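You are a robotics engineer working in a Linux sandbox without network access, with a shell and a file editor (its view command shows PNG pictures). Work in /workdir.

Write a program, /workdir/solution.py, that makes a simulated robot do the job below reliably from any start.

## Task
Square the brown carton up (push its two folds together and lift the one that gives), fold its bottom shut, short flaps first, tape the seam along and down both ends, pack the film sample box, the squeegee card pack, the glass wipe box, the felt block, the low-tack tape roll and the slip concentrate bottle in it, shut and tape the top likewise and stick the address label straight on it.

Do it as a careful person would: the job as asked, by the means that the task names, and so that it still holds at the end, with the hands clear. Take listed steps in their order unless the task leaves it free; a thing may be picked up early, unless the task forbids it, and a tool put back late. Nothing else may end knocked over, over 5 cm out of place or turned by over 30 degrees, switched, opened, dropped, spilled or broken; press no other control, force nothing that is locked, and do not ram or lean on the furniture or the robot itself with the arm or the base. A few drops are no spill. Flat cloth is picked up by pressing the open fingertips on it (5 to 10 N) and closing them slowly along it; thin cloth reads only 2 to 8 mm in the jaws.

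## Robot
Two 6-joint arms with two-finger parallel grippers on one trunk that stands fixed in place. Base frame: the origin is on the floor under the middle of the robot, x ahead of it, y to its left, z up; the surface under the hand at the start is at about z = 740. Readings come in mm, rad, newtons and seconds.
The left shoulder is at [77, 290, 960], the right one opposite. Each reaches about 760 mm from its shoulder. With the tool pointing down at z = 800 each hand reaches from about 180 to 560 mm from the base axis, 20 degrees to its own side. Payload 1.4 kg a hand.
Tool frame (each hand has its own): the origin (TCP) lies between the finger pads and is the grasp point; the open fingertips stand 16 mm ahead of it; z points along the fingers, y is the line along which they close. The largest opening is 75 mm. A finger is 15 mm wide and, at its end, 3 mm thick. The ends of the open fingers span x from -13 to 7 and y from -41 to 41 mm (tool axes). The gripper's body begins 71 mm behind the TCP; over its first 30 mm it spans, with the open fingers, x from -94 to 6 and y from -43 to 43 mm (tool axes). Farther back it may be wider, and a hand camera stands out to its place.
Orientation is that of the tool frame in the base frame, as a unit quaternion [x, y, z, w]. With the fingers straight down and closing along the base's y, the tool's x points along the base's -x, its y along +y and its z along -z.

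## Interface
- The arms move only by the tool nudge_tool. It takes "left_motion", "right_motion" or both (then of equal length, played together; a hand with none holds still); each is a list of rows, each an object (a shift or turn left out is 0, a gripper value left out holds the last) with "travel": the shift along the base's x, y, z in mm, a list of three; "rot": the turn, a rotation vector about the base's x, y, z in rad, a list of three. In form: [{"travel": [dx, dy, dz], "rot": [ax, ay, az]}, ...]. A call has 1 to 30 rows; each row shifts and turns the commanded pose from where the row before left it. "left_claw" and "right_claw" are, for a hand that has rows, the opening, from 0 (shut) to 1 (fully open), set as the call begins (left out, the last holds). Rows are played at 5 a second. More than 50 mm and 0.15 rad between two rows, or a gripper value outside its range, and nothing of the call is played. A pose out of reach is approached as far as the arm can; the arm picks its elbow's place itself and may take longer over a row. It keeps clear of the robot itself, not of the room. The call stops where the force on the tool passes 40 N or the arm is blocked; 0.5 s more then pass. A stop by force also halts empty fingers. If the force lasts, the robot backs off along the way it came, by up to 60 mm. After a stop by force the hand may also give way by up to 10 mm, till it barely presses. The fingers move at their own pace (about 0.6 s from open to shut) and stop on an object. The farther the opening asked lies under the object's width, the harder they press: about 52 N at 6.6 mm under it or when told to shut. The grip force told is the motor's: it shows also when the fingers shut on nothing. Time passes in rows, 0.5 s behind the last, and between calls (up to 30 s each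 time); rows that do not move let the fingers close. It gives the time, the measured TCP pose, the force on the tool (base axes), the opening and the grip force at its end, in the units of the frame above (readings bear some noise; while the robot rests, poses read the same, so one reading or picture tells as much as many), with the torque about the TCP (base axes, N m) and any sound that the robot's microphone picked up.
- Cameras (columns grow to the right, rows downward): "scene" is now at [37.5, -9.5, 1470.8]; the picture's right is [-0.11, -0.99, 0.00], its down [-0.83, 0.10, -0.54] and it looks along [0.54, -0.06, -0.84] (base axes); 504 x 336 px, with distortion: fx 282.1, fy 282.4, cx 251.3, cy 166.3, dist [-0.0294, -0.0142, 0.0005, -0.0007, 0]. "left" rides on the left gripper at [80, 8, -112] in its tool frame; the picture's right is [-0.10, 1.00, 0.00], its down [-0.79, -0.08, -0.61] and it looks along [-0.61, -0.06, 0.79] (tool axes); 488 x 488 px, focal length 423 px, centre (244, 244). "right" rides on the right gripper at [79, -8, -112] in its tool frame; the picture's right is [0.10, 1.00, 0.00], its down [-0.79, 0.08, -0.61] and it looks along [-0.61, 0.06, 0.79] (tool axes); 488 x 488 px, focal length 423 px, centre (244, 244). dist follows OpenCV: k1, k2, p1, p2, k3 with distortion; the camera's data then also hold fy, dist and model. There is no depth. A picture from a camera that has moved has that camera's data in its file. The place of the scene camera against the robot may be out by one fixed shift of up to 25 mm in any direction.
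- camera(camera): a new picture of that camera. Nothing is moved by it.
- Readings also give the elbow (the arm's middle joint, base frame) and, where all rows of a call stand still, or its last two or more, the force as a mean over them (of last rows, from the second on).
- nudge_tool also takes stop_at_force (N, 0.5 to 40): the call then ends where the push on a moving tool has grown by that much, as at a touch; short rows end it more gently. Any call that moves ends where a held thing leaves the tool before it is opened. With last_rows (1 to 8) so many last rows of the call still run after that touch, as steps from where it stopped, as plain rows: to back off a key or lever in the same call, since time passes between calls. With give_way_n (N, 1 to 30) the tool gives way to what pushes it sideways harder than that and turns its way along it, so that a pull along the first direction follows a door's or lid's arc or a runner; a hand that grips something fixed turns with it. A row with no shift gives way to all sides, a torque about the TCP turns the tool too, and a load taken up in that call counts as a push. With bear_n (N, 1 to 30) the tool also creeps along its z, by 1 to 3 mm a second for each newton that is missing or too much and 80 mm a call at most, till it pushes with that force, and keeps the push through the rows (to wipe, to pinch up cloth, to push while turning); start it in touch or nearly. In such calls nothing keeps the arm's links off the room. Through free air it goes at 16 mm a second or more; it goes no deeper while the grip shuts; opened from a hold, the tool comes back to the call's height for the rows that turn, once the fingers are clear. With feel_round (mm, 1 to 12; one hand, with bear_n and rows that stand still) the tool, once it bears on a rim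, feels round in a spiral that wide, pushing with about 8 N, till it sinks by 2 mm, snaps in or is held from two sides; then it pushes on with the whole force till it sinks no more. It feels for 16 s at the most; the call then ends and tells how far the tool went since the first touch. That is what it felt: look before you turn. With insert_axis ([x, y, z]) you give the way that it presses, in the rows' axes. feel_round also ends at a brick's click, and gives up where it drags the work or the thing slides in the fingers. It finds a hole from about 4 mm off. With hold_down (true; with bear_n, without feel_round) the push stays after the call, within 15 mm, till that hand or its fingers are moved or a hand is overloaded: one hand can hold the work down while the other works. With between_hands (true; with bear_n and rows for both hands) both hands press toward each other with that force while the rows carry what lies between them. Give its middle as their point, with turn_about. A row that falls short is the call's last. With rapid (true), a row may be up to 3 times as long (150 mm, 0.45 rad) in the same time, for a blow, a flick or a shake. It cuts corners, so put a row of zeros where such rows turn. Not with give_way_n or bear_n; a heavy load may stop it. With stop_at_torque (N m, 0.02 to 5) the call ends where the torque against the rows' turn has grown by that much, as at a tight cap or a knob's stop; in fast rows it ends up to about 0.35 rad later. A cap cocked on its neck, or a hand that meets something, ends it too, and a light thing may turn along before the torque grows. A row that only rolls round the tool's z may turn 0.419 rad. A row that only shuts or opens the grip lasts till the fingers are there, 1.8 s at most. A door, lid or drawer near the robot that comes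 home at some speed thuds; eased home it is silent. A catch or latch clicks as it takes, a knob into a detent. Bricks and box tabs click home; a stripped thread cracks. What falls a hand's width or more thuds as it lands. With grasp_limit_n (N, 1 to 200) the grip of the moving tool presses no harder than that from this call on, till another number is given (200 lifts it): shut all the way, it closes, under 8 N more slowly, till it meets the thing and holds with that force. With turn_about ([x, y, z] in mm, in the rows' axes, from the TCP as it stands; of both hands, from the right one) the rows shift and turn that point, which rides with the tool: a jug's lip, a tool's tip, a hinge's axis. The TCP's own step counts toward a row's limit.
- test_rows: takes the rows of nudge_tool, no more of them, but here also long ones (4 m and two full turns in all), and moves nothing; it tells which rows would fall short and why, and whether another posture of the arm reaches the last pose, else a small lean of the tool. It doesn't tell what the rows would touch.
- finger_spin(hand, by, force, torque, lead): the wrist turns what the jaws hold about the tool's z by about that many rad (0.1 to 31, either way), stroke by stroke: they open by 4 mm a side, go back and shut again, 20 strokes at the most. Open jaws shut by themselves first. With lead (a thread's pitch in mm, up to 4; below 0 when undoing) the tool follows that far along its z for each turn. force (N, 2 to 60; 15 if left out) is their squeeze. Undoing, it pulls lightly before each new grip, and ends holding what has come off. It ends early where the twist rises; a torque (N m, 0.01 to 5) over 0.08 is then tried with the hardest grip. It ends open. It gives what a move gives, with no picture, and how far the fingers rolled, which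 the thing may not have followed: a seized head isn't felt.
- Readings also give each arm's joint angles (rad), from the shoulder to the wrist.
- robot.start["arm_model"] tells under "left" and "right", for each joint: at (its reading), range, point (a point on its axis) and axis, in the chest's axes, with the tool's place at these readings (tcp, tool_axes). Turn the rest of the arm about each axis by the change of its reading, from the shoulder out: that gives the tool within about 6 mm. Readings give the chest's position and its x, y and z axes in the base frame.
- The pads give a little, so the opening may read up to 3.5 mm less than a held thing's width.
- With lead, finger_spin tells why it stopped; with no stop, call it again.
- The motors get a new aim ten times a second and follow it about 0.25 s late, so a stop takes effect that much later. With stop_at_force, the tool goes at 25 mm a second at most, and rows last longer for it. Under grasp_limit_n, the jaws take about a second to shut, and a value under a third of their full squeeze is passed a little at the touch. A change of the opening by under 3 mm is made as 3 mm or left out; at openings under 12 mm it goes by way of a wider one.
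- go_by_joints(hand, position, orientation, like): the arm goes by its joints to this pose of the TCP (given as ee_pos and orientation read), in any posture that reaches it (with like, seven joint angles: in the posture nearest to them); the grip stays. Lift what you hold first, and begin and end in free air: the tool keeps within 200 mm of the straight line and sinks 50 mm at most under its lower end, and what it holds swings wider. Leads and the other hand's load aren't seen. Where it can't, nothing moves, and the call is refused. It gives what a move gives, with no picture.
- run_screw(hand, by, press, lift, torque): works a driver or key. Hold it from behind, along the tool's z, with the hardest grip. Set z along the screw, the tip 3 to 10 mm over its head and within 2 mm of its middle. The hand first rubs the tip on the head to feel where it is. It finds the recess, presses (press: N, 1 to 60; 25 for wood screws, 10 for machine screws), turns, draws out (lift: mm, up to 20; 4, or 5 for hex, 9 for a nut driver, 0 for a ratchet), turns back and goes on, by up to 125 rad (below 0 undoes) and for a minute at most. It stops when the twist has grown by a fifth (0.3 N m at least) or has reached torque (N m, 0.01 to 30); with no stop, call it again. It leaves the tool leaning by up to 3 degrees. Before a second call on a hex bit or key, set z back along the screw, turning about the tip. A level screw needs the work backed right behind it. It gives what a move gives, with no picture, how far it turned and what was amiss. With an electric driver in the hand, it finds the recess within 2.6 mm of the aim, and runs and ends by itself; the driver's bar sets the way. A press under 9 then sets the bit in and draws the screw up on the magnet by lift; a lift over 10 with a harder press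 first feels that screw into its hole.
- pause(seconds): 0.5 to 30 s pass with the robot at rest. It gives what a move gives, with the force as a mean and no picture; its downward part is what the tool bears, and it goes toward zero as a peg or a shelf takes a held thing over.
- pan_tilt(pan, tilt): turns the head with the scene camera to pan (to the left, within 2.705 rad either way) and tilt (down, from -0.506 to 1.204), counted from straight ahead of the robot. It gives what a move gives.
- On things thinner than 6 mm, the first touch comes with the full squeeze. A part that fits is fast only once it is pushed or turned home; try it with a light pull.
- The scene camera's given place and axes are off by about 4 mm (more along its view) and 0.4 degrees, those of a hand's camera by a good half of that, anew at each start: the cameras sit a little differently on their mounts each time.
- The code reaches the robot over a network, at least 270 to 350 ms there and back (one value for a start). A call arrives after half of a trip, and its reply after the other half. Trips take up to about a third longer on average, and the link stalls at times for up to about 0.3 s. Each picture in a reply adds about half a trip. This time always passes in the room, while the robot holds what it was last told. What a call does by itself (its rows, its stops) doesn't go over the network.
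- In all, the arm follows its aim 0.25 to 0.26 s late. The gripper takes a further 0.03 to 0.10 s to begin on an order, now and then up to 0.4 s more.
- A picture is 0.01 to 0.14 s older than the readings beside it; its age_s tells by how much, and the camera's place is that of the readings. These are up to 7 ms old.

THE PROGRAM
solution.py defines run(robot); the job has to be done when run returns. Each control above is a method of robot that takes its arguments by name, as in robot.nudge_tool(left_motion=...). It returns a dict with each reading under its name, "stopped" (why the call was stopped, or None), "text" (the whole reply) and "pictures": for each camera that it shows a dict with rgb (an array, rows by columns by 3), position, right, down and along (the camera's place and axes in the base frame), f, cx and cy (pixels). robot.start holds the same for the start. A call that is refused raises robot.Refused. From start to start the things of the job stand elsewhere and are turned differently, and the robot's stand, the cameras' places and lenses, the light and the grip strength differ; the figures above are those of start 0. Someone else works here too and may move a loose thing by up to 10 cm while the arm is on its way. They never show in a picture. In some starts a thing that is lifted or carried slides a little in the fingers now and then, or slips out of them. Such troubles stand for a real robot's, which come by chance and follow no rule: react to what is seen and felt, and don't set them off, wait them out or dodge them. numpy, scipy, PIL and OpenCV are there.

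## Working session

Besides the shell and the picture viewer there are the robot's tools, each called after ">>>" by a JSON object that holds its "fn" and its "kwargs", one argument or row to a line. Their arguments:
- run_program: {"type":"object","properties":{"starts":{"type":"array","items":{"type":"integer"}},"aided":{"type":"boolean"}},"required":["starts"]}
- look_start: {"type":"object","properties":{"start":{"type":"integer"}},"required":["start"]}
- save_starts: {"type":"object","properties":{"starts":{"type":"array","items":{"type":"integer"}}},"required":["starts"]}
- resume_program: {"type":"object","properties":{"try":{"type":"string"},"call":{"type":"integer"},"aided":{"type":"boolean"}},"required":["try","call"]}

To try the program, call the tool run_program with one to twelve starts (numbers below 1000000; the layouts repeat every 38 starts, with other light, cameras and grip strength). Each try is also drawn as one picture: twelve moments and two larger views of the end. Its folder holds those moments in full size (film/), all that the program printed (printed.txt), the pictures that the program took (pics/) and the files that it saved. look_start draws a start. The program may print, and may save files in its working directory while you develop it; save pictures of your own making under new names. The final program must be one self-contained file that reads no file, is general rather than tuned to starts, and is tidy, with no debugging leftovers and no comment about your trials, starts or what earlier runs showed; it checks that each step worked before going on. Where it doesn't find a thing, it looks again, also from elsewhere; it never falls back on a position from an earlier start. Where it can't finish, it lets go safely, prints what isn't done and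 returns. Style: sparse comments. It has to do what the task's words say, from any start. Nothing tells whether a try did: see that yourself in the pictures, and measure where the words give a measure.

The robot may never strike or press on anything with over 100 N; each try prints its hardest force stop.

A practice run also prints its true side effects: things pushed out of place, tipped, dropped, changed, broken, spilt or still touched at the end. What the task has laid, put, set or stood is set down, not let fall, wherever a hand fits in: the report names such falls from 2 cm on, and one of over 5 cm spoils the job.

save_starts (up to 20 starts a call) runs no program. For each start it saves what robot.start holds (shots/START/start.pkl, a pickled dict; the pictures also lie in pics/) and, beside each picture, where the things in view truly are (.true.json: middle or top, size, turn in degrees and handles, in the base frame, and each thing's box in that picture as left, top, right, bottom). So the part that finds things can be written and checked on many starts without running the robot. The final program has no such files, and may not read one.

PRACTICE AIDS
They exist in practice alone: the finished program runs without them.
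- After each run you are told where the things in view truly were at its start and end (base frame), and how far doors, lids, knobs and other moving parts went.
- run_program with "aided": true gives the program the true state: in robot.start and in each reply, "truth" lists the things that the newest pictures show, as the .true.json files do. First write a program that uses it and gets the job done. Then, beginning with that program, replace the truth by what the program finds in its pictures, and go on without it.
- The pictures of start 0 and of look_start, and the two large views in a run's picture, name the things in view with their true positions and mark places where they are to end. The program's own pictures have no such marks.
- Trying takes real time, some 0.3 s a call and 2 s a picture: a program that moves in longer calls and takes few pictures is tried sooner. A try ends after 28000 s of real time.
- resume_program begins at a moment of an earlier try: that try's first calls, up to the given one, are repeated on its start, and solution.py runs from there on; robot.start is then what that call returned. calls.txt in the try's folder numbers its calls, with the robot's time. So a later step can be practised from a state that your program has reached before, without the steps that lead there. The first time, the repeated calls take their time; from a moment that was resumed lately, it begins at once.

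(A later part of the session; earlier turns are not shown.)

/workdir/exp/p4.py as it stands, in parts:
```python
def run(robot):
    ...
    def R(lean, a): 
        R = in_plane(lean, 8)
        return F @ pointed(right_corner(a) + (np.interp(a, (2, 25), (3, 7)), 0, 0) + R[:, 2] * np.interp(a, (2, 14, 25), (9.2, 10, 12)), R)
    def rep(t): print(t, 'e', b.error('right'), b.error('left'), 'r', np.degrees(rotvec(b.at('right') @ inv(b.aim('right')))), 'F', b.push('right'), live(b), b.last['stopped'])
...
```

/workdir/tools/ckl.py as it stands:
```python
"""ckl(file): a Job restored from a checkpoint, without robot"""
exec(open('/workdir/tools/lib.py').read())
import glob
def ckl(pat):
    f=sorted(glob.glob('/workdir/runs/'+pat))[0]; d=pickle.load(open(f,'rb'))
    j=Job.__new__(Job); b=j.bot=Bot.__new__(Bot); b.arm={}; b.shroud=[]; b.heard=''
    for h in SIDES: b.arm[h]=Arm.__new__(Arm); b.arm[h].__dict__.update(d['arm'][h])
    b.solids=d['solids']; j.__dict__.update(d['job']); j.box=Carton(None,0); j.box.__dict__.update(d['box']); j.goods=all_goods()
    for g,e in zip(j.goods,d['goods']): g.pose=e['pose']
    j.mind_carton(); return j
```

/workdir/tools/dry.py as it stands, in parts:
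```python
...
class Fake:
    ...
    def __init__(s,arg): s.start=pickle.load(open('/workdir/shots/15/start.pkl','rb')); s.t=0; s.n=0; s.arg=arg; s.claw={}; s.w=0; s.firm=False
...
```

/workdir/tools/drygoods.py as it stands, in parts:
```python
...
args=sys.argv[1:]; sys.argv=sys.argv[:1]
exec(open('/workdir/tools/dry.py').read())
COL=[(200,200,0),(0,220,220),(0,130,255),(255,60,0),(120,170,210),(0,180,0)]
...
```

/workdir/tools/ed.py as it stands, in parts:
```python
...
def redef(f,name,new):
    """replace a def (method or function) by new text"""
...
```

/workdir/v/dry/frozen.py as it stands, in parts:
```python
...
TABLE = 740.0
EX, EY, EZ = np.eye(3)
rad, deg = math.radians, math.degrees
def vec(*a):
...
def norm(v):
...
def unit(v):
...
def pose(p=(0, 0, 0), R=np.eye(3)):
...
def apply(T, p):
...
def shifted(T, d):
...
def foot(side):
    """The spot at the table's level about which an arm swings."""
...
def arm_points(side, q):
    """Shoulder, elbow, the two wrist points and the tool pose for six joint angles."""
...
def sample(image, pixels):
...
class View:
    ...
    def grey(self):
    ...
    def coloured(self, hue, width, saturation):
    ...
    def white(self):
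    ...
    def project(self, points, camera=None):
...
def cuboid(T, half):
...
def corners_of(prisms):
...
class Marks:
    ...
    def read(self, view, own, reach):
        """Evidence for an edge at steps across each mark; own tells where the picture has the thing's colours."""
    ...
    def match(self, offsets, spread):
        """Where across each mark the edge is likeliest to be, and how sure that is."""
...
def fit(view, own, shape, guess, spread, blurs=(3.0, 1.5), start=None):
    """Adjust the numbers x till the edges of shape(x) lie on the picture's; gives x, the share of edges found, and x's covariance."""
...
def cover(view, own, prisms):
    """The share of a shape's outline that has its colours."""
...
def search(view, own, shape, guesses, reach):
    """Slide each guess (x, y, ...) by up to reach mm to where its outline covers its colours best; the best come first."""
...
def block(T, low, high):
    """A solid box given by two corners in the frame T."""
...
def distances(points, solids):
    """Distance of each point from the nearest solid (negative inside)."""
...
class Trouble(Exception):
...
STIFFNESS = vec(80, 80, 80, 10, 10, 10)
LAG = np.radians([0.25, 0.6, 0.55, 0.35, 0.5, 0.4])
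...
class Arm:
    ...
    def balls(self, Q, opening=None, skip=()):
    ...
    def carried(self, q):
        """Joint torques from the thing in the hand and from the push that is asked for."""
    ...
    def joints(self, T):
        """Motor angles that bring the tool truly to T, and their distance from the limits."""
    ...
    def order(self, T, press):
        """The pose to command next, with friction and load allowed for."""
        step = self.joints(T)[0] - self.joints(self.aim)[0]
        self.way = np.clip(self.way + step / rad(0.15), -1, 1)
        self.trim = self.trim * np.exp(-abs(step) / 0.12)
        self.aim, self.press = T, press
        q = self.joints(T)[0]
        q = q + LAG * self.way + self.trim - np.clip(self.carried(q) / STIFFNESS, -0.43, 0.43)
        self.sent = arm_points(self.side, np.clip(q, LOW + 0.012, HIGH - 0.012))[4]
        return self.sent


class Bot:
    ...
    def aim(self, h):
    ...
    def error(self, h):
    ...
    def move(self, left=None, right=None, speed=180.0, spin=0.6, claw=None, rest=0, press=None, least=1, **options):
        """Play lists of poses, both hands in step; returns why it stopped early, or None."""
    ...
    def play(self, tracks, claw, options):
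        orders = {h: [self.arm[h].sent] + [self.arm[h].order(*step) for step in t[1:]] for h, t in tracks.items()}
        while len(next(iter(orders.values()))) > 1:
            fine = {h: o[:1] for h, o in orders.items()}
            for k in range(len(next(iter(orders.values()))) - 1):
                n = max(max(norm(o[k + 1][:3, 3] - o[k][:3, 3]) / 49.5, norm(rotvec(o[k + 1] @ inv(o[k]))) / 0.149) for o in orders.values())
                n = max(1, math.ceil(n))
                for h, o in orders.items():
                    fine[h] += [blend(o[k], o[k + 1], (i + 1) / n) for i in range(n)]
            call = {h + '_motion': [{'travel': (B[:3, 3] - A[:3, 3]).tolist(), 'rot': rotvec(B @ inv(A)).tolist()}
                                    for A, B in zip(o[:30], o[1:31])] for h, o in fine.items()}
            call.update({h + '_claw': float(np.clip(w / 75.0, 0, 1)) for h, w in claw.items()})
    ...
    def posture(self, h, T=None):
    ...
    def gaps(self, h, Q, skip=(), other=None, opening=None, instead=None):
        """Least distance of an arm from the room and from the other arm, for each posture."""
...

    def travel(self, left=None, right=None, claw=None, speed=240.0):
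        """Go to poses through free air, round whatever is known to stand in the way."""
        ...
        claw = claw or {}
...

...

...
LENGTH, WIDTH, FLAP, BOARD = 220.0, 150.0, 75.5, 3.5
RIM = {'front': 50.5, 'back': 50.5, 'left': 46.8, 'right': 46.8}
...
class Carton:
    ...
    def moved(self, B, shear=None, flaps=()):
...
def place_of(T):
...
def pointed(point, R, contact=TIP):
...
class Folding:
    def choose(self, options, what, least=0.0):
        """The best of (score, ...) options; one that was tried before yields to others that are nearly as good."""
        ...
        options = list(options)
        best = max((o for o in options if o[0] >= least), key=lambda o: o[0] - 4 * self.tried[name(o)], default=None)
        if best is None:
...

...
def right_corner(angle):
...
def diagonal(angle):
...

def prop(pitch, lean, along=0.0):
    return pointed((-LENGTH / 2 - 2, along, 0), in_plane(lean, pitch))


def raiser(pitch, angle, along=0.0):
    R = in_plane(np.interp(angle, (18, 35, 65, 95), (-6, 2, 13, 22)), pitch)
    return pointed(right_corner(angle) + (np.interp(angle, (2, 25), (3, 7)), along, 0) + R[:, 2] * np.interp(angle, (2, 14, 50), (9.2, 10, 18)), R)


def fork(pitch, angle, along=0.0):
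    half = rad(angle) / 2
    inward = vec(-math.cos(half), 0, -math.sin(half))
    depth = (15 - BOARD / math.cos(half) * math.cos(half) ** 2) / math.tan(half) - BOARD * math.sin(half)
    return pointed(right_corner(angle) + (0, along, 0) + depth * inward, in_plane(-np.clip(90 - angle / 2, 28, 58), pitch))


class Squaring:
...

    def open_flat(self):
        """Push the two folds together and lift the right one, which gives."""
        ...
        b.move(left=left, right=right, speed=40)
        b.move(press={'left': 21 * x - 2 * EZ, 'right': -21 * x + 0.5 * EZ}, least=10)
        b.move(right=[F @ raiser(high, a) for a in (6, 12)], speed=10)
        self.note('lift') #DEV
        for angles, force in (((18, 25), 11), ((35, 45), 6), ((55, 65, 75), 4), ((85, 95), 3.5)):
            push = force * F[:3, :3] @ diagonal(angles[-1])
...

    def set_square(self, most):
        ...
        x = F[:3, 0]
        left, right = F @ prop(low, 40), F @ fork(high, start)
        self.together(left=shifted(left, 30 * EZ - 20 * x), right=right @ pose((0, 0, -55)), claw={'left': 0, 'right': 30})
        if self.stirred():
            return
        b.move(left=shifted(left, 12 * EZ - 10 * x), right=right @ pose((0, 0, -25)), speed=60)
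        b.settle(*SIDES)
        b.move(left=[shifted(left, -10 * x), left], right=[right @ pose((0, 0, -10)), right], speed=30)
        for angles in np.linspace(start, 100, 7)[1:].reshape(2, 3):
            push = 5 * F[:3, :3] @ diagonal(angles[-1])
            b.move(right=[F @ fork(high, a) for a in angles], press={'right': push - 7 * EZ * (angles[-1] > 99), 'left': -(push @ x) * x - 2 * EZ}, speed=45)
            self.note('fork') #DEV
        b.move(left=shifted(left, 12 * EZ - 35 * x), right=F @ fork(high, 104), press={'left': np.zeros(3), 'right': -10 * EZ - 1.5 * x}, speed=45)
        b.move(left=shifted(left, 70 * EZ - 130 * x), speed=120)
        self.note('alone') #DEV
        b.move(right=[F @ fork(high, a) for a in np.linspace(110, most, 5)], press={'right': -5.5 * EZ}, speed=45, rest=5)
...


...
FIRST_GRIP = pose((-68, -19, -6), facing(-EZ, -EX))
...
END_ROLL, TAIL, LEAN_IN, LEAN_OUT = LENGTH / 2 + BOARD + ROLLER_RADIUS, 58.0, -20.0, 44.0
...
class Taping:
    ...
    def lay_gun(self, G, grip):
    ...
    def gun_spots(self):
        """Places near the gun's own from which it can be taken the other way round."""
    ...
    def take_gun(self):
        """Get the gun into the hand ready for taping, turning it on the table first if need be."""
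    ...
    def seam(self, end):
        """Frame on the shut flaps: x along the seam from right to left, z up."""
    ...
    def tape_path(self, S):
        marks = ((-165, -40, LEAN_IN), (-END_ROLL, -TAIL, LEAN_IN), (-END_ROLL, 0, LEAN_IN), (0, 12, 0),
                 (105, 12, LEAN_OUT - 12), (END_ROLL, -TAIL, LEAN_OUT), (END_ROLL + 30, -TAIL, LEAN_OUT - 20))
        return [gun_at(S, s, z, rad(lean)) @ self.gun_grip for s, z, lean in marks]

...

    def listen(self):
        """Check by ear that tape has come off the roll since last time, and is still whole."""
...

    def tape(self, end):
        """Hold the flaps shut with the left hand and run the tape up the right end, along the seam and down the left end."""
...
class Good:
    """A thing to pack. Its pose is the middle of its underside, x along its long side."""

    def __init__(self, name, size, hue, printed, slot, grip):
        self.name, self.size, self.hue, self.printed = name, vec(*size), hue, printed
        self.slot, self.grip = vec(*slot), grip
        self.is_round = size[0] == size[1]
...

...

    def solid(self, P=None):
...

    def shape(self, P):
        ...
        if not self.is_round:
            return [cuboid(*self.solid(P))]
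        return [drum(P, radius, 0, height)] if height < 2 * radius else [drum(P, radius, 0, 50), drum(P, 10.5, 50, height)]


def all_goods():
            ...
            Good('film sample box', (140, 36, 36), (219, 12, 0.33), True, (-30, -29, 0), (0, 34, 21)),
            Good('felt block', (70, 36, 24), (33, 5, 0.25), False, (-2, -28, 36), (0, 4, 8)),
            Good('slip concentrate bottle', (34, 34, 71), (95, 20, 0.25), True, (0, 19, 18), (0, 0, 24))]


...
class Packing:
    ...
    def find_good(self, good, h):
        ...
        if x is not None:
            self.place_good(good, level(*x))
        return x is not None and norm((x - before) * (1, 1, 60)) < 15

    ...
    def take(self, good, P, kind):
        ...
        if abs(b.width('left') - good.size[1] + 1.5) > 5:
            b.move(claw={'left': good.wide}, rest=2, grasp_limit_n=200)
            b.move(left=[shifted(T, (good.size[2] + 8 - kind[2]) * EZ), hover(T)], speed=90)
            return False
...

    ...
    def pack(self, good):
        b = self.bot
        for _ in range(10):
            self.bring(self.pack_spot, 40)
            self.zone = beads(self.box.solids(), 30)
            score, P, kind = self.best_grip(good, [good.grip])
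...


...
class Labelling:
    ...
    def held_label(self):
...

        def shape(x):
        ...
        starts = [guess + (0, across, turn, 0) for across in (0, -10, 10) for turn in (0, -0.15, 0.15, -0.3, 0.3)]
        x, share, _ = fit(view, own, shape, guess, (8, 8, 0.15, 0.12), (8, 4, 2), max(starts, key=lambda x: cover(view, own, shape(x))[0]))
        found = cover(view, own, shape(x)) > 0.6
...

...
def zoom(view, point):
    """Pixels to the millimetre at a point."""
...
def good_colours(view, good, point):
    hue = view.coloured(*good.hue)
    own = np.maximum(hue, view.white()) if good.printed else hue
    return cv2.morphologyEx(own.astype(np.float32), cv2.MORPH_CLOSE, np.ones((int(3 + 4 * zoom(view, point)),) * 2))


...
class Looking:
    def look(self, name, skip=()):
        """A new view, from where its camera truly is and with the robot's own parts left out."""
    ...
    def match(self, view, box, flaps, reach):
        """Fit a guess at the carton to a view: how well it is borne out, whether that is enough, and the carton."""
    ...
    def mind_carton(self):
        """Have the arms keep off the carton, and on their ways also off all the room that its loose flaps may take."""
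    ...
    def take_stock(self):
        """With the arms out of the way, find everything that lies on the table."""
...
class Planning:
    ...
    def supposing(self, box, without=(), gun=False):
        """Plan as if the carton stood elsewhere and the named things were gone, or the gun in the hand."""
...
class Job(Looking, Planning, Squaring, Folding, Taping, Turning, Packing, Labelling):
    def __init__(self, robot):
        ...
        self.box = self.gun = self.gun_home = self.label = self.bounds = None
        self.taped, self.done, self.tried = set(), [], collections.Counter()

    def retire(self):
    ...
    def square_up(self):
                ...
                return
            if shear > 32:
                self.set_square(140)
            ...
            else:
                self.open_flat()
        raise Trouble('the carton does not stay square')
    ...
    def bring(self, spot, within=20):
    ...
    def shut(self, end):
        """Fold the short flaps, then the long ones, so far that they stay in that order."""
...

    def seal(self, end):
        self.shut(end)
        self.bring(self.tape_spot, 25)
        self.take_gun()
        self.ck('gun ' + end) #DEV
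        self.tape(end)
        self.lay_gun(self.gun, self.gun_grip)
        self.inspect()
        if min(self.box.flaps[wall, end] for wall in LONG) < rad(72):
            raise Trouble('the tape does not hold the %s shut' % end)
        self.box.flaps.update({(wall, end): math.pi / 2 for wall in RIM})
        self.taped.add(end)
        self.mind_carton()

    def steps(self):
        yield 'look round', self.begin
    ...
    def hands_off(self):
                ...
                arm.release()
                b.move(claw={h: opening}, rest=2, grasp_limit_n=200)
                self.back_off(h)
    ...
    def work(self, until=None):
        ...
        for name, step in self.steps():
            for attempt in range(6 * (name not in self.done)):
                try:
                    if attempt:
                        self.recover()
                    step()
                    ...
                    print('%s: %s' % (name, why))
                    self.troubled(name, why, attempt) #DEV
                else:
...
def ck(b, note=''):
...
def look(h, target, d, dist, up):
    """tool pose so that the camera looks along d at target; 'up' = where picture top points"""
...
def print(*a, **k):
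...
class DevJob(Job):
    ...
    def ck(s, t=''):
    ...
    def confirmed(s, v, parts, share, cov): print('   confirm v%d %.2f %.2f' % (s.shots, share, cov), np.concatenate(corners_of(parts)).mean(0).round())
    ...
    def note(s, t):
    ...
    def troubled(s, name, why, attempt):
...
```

```bash
cd /workdir && pkill -f dryall; pkill -f dry.py; for i in $(seq 0 18); do echo -n "$i:$(grep -c TROUBLE v/dry/$i.txt)/$(grep -c '^CK' v/dry/$i.txt) "; done; echo; cp -r src bak/src_ctx12a; tools/e <<'E'
sub('label',"cover(view, own, shape(x))[0]))","cover(view, own, shape(x))))")
# grip limit
sub('bot',"""        orders = {h: [self.arm[h].sent] + [self.arm[h].order(*step) for step in t[1:]] for h, t in tracks.items()}
""","""        orders = {h: [self.arm[h].sent] + [self.arm[h].order(*step) for step in t[1:]] for h, t in tracks.items()}
        options = {'grasp_limit_n': 200, **options} if claw else options
""")
sub('pack',"b.move(claw={'left': good.wide}, rest=2, grasp_limit_n=200)","b.move(claw={'left': good.wide}, rest=2)")
sub('pack',"rest=2, grasp_limit_n=200)\n        self.place_good","rest=2)\n        self.place_good")
sub('job',"b.move(claw={h: opening}, rest=2, grasp_limit_n=200)","b.move(claw={h: opening}, rest=2)")
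# lead cap
sub('bot',"""        q = self.joints(T)[0]
        q = q + LAG * self.way + self.trim - np.clip(self.carried(q) / STIFFNESS, -0.43, 0.43)
""","""        q = self.joints(T)[0]
        lead = np.clip(self.carried(q) / STIFFNESS, -0.43, 0.43)
        if press.any():
            lead *= min(1, 112 / (1 + norm(arm_points(self.side, q - lead)[4][:3, 3] - arm_points(self.side, q)[4][:3, 3])))
        q = q + LAG * self.way + self.trim - lead
""")
# felt, roll
sub('pack',"def __init__(self, name, size, hue, printed, slot, grip):","def __init__(self, name, size, hue, printed, slot, grip, grey=0.0):")
sub('pack',"self.slot, self.grip = vec(*slot), grip","self.slot, self.grip, self.grey = vec(*slot), grip, grey")
sub('pack',"            return [cuboid(*self.solid(P))]\n","            return [cuboid(*block(P, (-radius, -self.size[1] / 2, self.grey), (radius, self.size[1] / 2, height)))]\n")
sub('pack',"(-2, -28, 36), (0, 4, 8)),","(-2, -28, 36), (0, 4, 8), grey=16),")
sub('pack','''"""A thing to pack. Its pose is the middle of its underside, x along its long side."""''','''"""A thing to pack. Its pose is the middle of its underside, x along its long side; its colour begins at the height grey."""''')
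sub('find',"own = np.maximum(hue, view.white()) if good.printed else hue","own = np.maximum(hue, view.white() if good.printed else ndimage.binary_fill_holes(hue > 0.5))")
redef('sight','confirm','''
def confirm(self, h, shape, colours, guess, spread):
    """Refine a thing's place with a hand's camera. If it isn't there, take stock anew and give None."""
    view = self.look(h)
    own, blur = colours(view), max(1.0, zoom(view, np.concatenate(corners_of(shape(guess))).mean(0)))
    fits = [fit(view, own, shape, start, spread, (5 * blur, 2.5 * blur, blur)) for start in [guess] + search(view, own, shape, [guess], 50)]
    x, share, _ = max(fits, key=lambda f: f[1] + cover(view, own, shape(f[0])))
    self.confirmed(view, shape(x), share, cover(view, own, shape(x))) #DEV
    if share > 0.55 and cover(view, own, shape(x)) > 0.7:
        return x
    self.doubts.append(guess[:2])
    if sum(norm(place - guess[:2]) < 6 for place in self.doubts) > 2:
        return guess
    self.take_stock()
    return None
''')
sub('job',"self.taped, self.done, self.tried = set(), [], collections.Counter()","self.taped, self.done, self.doubts = set(), [], []\n        self.tried, self.attempt = collections.Counter(), 0")
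# squaring
sub('square',"def fork(pitch, angle, along=0.0):","def fork(pitch, angle, opening=30.0):")
sub('square',"depth = (15 - BOARD / math.cos(half) * math.cos(half) ** 2) / math.tan(half) - BOARD * math.sin(half)","depth = (opening / 2 - BOARD * math.cos(half)) / math.tan(half) - BOARD * math.sin(half)")
sub('square',"right_corner(angle) + (0, along, 0) + depth * inward","right_corner(angle) + depth * inward")
sub('square',"def prop(pitch, lean, along=0.0):\n    return pointed((-LENGTH / 2 - 2, along, 0)","def prop(pitch, lean):\n    return pointed((-LENGTH / 2 - 2, 0, 0)")
sub('square',"def raiser(pitch, angle, along=0.0):","def raiser(pitch, angle):")
sub('square',"(3, 7)), along, 0)","(3, 7)), 0, 0)")
sub('square',"def open_flat(self):","def open_flat(self, squeeze):")
sub('square',"b.move(press={'left': 21 * x - 2 * EZ, 'right': -21 * x + 0.5 * EZ}, least=10)","b.move(press={'left': squeeze * x - 2 * EZ, 'right': -squeeze * x + 0.5 * EZ}, least=10)")
sub('square',"(((18, 25), 11), ((35, 45), 6)","(((18, 25), squeeze - 10), ((35, 45), 6)")
sub('square',"""        left, right = F @ prop(low, 40), F @ fork(high, start)
""","""        left, right = F @ prop(low, 40), F @ fork(high, start, 17 if start < 50 else 30)
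""")
sub('square',"""        b.move(left=shifted(left, 12 * EZ - 10 * x), right=right @ pose((0, 0, -25)), speed=60)
""","""        b.move(left=shifted(left, 12 * EZ - 10 * x), right=right @ pose((0, 0, -30)), speed=60)
""")
sub('square',"""        for angles in np.linspace(start, 100, 7)[1:].reshape(2, 3):
            push = 5 * F[:3, :3] @ diagonal(angles[-1])
            b.move(right=[F @ fork(high, a) for a in angles], press={'right': push - 7 * EZ * (angles[-1] > 99), 'left': -(push @ x) * x - 2 * EZ}, speed=45)
            self.note('fork') #DEV
        b.move(left=shifted(left, 12 * EZ - 35 * x), right=F @ fork(high, 104), press={'left': np.zeros(3), 'right': -10 * EZ - 1.5 * x}, speed=45)
        b.move(left=shifted(left, 70 * EZ - 130 * x), speed=120)
""","""        # A wide fork would clamp the fold while it is sharp.
        for until, opening, force in ((max(start, 42), 17, 8), (58, 17, 6), (75, 30, 5), (100, 30, 5))[2 * (start >= 50):]:
            push, angles = force * F[:3, :3] @ diagonal(until), np.linspace(start, max(start, until), 4)[1:]
            stop = b.move(right=[F @ fork(high, a, opening) for a in angles], claw={'right': opening}, speed=45,
                          press={'right': push - 7 * EZ * (until == 100), 'left': -(push @ x) * x - 2 * EZ})
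            self.note('fork') #DEV
            if stop or norm(b.error('left')) > 20:
                raise Trouble('the walls do not give')
            start = angles[-1]
        b.move(left=shifted(left, 12 * EZ - 35 * x), right=F @ fork(high, 104), press={'left': np.zeros(3), 'right': -10 * EZ - 1.5 * x}, speed=45)
        b.move(left=b.reachable('left', shifted(left, 70 * EZ - 130 * x)), speed=120)
""")
sub('bot',"""    def travel(self, left=None""","""    def reachable(self, h, T):
        \"\"\"The pose drawn towards the arm's foot as far as is needed to reach it.\"\"\"
        poses = [shifted(T, k * unit(foot(h) - T[:3, 3]) * (1, 1, 0)) for k in range(0, 140, 10)]
        return next((U for U in poses if self.arm[h].joints(U)[1] > 0.03), T)

    def travel(self, left=None""")
sub('job',"""        for _ in range(10):
            shear = deg(self.box.shear)
""","""        squeezes = itertools.chain((23, 27), itertools.repeat(30))
        for _ in range(12):
            shear = deg(self.box.shear)
""")
sub('job',"if shear > 32:","if shear > 26:")
sub('job',"self.open_flat()","self.open_flat(next(squeezes) if shear < 10 else 14)")
# taping
sub('tape',"(105, 12, LEAN_OUT - 12), (END_ROLL, -TAIL, LEAN_OUT)","(105, 12, LEAN_OUT - 12), (END_ROLL, 10, LEAN_OUT), (END_ROLL, -TAIL, LEAN_OUT)")
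sub('fold',"best = max((o for o in options if o[0] >= least)","best = max((o for o in options if o[0] >= least - 5 * min(self.attempt, 3))")
sub('job',"""            for attempt in range(6 * (name not in self.done)):
                try:
                    if attempt:
""","""            for self.attempt in range(6 * (name not in self.done)):
                try:
                    if self.attempt:
""")
sub('job',"self.troubled(name, why, attempt)","self.troubled(name, why, self.attempt)")
sub('tape',"""    def listen(self):""","""    def tape_shown(self, end):
        \"\"\"With the hands away, the share of the seam that the tape's deep colour covers, and how far it goes down the left end.\"\"\"
        self.retire()
        box, view = self.box, self.look('scene')
        closed = box.moved(box.pose, flaps={(wall, end): math.pi / 2 for wall in RIM})
        _, found, closed = self.match(view, closed, False, 40)
        with self.supposing(closed):
            S = self.seam(end)

        def taped(points):
            return sample(view.coloured(31, 10, 0.64), view.project(apply(S, points))) > 0.6
        along = taped([(s, y, 0) for s in range(-100, 101, 5) for y in (-7, 7)]).mean() * found
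        print('   tape shown v%d' % self.shots, found, along, taped([(LENGTH / 2 + BOARD, 0, -z) for z in range(6, 80, 2)]).sum() * 2 + 5) #DEV
        if along > 0.4:
            box.__dict__.update(closed.__dict__)
            self.mind_carton()
        return along, 5 + 2 * taped([(LENGTH / 2 + BOARD, 0, -z) for z in range(6, 80, 2)]).sum()

    def listen(self):""")
redef('job','seal','''
def seal(self, end):
    if not self.attempt or self.tape_shown(end)[0] <= 0.4:
        self.shut(end)
    self.bring(self.tape_spot, 25)
    self.take_gun()
    self.ck('gun ' + end) #DEV
    self.tape(end)
    self.lay_gun(self.gun, self.gun_grip)
    along, down = self.tape_shown(end)
    if along < 0.9 or down < 25:
        raise Trouble('the tape does not lie along the whole seam and down the end')
    self.taped.add(end)
    self.mind_carton()
''')
E
cat tools/dry.py
```

```text
0:0/36 1:0/36 2:0/36 3:0/36 4:0/36 5:0/36 6:0/36 7:0/36 8:0/36 9:0/36 10:0/36 11:0/36 12:0/36 13:0/36 14:0/36 15:0/36 16:0/36 17:0/36 18:0/36 
"""dry.py LAYOUT|CKFILE : run solution.py against a kinematic fake with perfect sight"""
import sys,glob,os
exec(compile(open(os.environ.get('SOL','/workdir/solution.py')).read(),os.environ.get('SOL','/workdir/solution.py'),'exec'))
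def layout(s):
    T={}
    for c in ('left','right','scene'): T.update({x['name']:x for x in json.load(open('/workdir/shots/%d/pics/000_%s.true.json'%(s,c)))['things']})
    if 'brown carton' not in T:
        i=T.get('brown carton inside')
        if i: a=rad(i['yaw']); c=vec(*i['top'][:2])+45*vec(-math.sin(a),math.cos(a))
        else:
            i=T['brown carton back wall']; a=heading_of(i['axis'])+math.pi/2; c=vec(*i['centre'][:2])-150*vec(math.cos(a),math.sin(a))
        T['brown carton']=dict(centre=[*c,742],yaw=deg(wrap(a)))
    c=T['brown carton']['centre']
    T.setdefault('red tape gun',dict(centre=[c[0]+24,c[1]-431,769],yaw=0)); T.setdefault('address label',dict(centre=[c[0]+185,c[1]-320,815],yaw=-90))
    for g in all_goods(): T.setdefault(g.name,dict(centre=[c[0]+60,520,750],yaw=0))
    return T
class Fake:
    fake=True; Refused=RuntimeError
    def __init__(s,arg): s.start=pickle.load(open('/workdir/shots/15/start.pkl','rb')); s.t=0; s.n=0; s.arg=arg; s.claw={}; s.w=0; s.firm=False
    def setup(s,j):
        s.b=b=j.bot; s.j=j; s.held={}; s.was={}
        def survey(*a,**k): j.box.__dict__.update(j.box.settled().__dict__); j.mind_carton(); return True
        def confirm(h,shape,colours,x,spread): return np.array(x,float)
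        j.look=lambda *a: None; j.held_label=lambda: j.vantage('left',apply(b.aim('right')@drooping(),[(x,y,0) for x in (0,57) for y in (-38,38)]),['load']) or setattr(s,'stuck',1) or np.eye(4); j.laid_label=lambda: j.retire() or (j.seam('top')@pose((0,29,0)) if getattr(s,'stuck',0) else None); j.survey=survey; j.confirm=confirm; j.take_stock=j.retire; j.find_flat=survey; j.begin=j.retire
        if not s.arg.isdigit(): j.restore(s.arg); b.last=s.reply(0); return
        T=layout(int(s.arg)); W=pickle.load(open('/workdir/v/fixed.pkl','rb'))[int(s.arg)]
        c=T['brown carton']; j.box=lying(*place_of(level(*c['centre'][:2],rad(c['yaw']))@pose((75,0,0)))); survey()
        px=(W['poster'][0][0]@pose(-W['poster'][0][1]*(1,0,1)))[0,3] if W['poster'] else 690; py=c['centre'][1]+20
        j.bounds=np.array([(max(185,px-462),-700),(px+270,py+590)]); b.solids['poster']=[block(level(px,py,0)@pose(R=rot(EY,0.52)),(0,-217,0),(124,217,334))]
        c=T['red tape gun']; j.gun_lies(level(*c['centre'][:2],rad(c['yaw']),GUN_LEVEL))
        c=T['address label']; j.label_lies(level(*c['centre'][:2],rad(c['yaw']+90),LABEL_LEVEL))
        for g in j.goods: c=T[g.name]; j.place_good(g,level(*c['centre'][:2],rad(c['yaw'])))
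    def reply(s,dt):
        s.t+=dt; s.n+=1; s.b.heard+='rip'; r={**s.start,'time_s':s.t,'stopped':None,'text':''}
        for h,a in s.b.arm.items():
            T=arm_points(h,a.joints(a.aim)[0])[4]; r[h+'_ee_pos']=T[:3,3]; r[h+'_orientation']=Rotation.from_matrix(T[:3,:3]).as_quat(); r[h+'_width']=s.width(h,a)
        return r
    def width(s,h,a):
        w=s.claw.get(h,a.opening); j=s.j; p=a.aim[:3,3]
        if w>0: s.held.pop(h,None); s.was[h]=round(w); return w
        if h not in s.held:
            near=[(distances(p[None],[g.solid()])[0]+(0 if s.firm else 99),g.size[1]-1.5) for g in j.goods]+[(distances(p[None],gun_solids(j.gun))[0],21.8),(distances(p[None],j.box.solids())[0]-(22 if s.was.get(h)==60 else 3),3.0)]
            d,x=min(near); s.held[h]=x if d<8 else 0
        return s.held[h]
    def nudge_tool(s,**k):
        s.claw.update({h:75*k[h+'_claw'] for h in SIDES if h+'_claw' in k}); s.firm=k.get('grasp_limit_n',25 if s.firm else 200)<200
        return s.reply(0.9+0.2*len(k.get('left_motion') or k['right_motion']))
    def pause(s,seconds): return s.reply(seconds)
    def pan_tilt(s,**k): return s.reply(1)
if __name__=='__main__':
  for a in sys.argv[1:]:
    F=Fake(a); t=time.time(); print('==',a)
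    try: F.until=os.environ.get('U'); run(F)
    except Trouble as e: print('TROUBLE',e,'after',F.j.done[-1:])
    print('dry: %d calls, %.0f s sim, %.1f s cpu'%(F.n,F.t,time.time()-t))
```

```bash
cd /workdir && cat exp/full.py exp/patch.py; cat > /tmp/t.py <<'E'
exec(open('/workdir/tools/ckl.py').read())
j=ckl('070_start44/ck_510*trouble*'); b=j.bot; a=b.arm['right']; j.attempt=0
print(place_of(j.gun), a.aim[:3,3], b.posture('right').round(2).tolist(), b.gaps('right',b.posture('right')))
j.zone=j.zone
G=j.choose(j.gun_spots(),'x',-8)[-1]; T=shifted(G@FIRST_GRIP,45*EZ); q=b.posture('right',T)
print(place_of(G),q.round(2).tolist(),b.gaps('right',q))
for k in b.solids: print(k, b.gaps('right',np.linspace(b.posture('right'),q,6),skip=[n for n in b.solids if n!=k]+['table','arm']).round())
c,r=a.balls(np.linspace(b.posture('right'),q,6)); print((distances(c,b.shroud)-r).min(1).round(), (c[...,2]-r).min(1)-TABLE)
E
python3 /tmp/t.py
```

```text
UNTIL=None
def run(robot):
    j=DevJob(robot)
    if j.done: patch(j)
    try:
        left=j.work(getattr(robot,'until',None) if j.fake else UNTIL)
        if not j.fake: builtins.print('left:',left[:2]); after(j)
    except Exception as e:
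        if j.fake: raise
        import traceback; print(traceback.format_exc()[-700:]); builtins.print('FAILED after', j.done[-1:], repr(e)[:100])
def patch(j): pass
def after(j): pass
[ 339.  -373.3    0. ] [ 271.2 -393.   808. ] [-0.35, 0.24, 2.3, 0.6, 1.57, -0.36] [7.2]
   choose x [17.8, 45, -50, -60]
[ 306.7 -457.4    0.8] [-0.66, 0.36, 2.14, 0.65, 1.57, -1.45] [44.]
poster [ 7. 15. 45. 79. 87. 93.]
carton [ 7. 15. 45. 79. 87. 93.]
feeder [ 7.  5.  9. 17. 31. 50.]
low-tack tape roll [ 7. 15. 45. 79. 87. 93.]
film sample box [ 7. 15. 45. 79. 87. 93.]
felt block [ 7. 15. 45. 79. 87. 93.]
slip concentrate bottle [ 7. 15. 45. 79. 87. 93.]
squeegee card pack [ 7. 15. 45. 79. 87. 93.]
glass wipe box [ 7. 15. 45. 79. 87. 93.]
[113. 123. 136. 153. 164. 161.] [44.  44.2 44.3 44.3 44.2 44. ]
```

```bash
cd /workdir && tools/e <<'E'
sub('bot',"itertools.product((28, 10), itertools.permutations(goals))","itertools.product((28, 10, 0), itertools.permutations(goals))")
sub('fold',"""        b.move(**{h: grip}, claw={h: 0}, least=3, rest=2)
""","""        b.move(**{h: grip}, claw={h: 0}, least=3, rest=3)
""")
E
python3 - <<'E'
import re
s=open('/workdir/tools/dry.py').read()
s=s.replace("j.find_flat=survey;","j.find_flat=survey; j.tape_shown=lambda end: j.retire() or (1.0,50);")
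open('/workdir/tools/dry.py','w').write(s)
E
python3 tools/dry.py 7 | tail -3
```

```text
CK address label 1073s cpu 105
CK clear the hands 1077s cpu 105
dry: 436 calls, 1077 s sim, 105.7 s cpu
```

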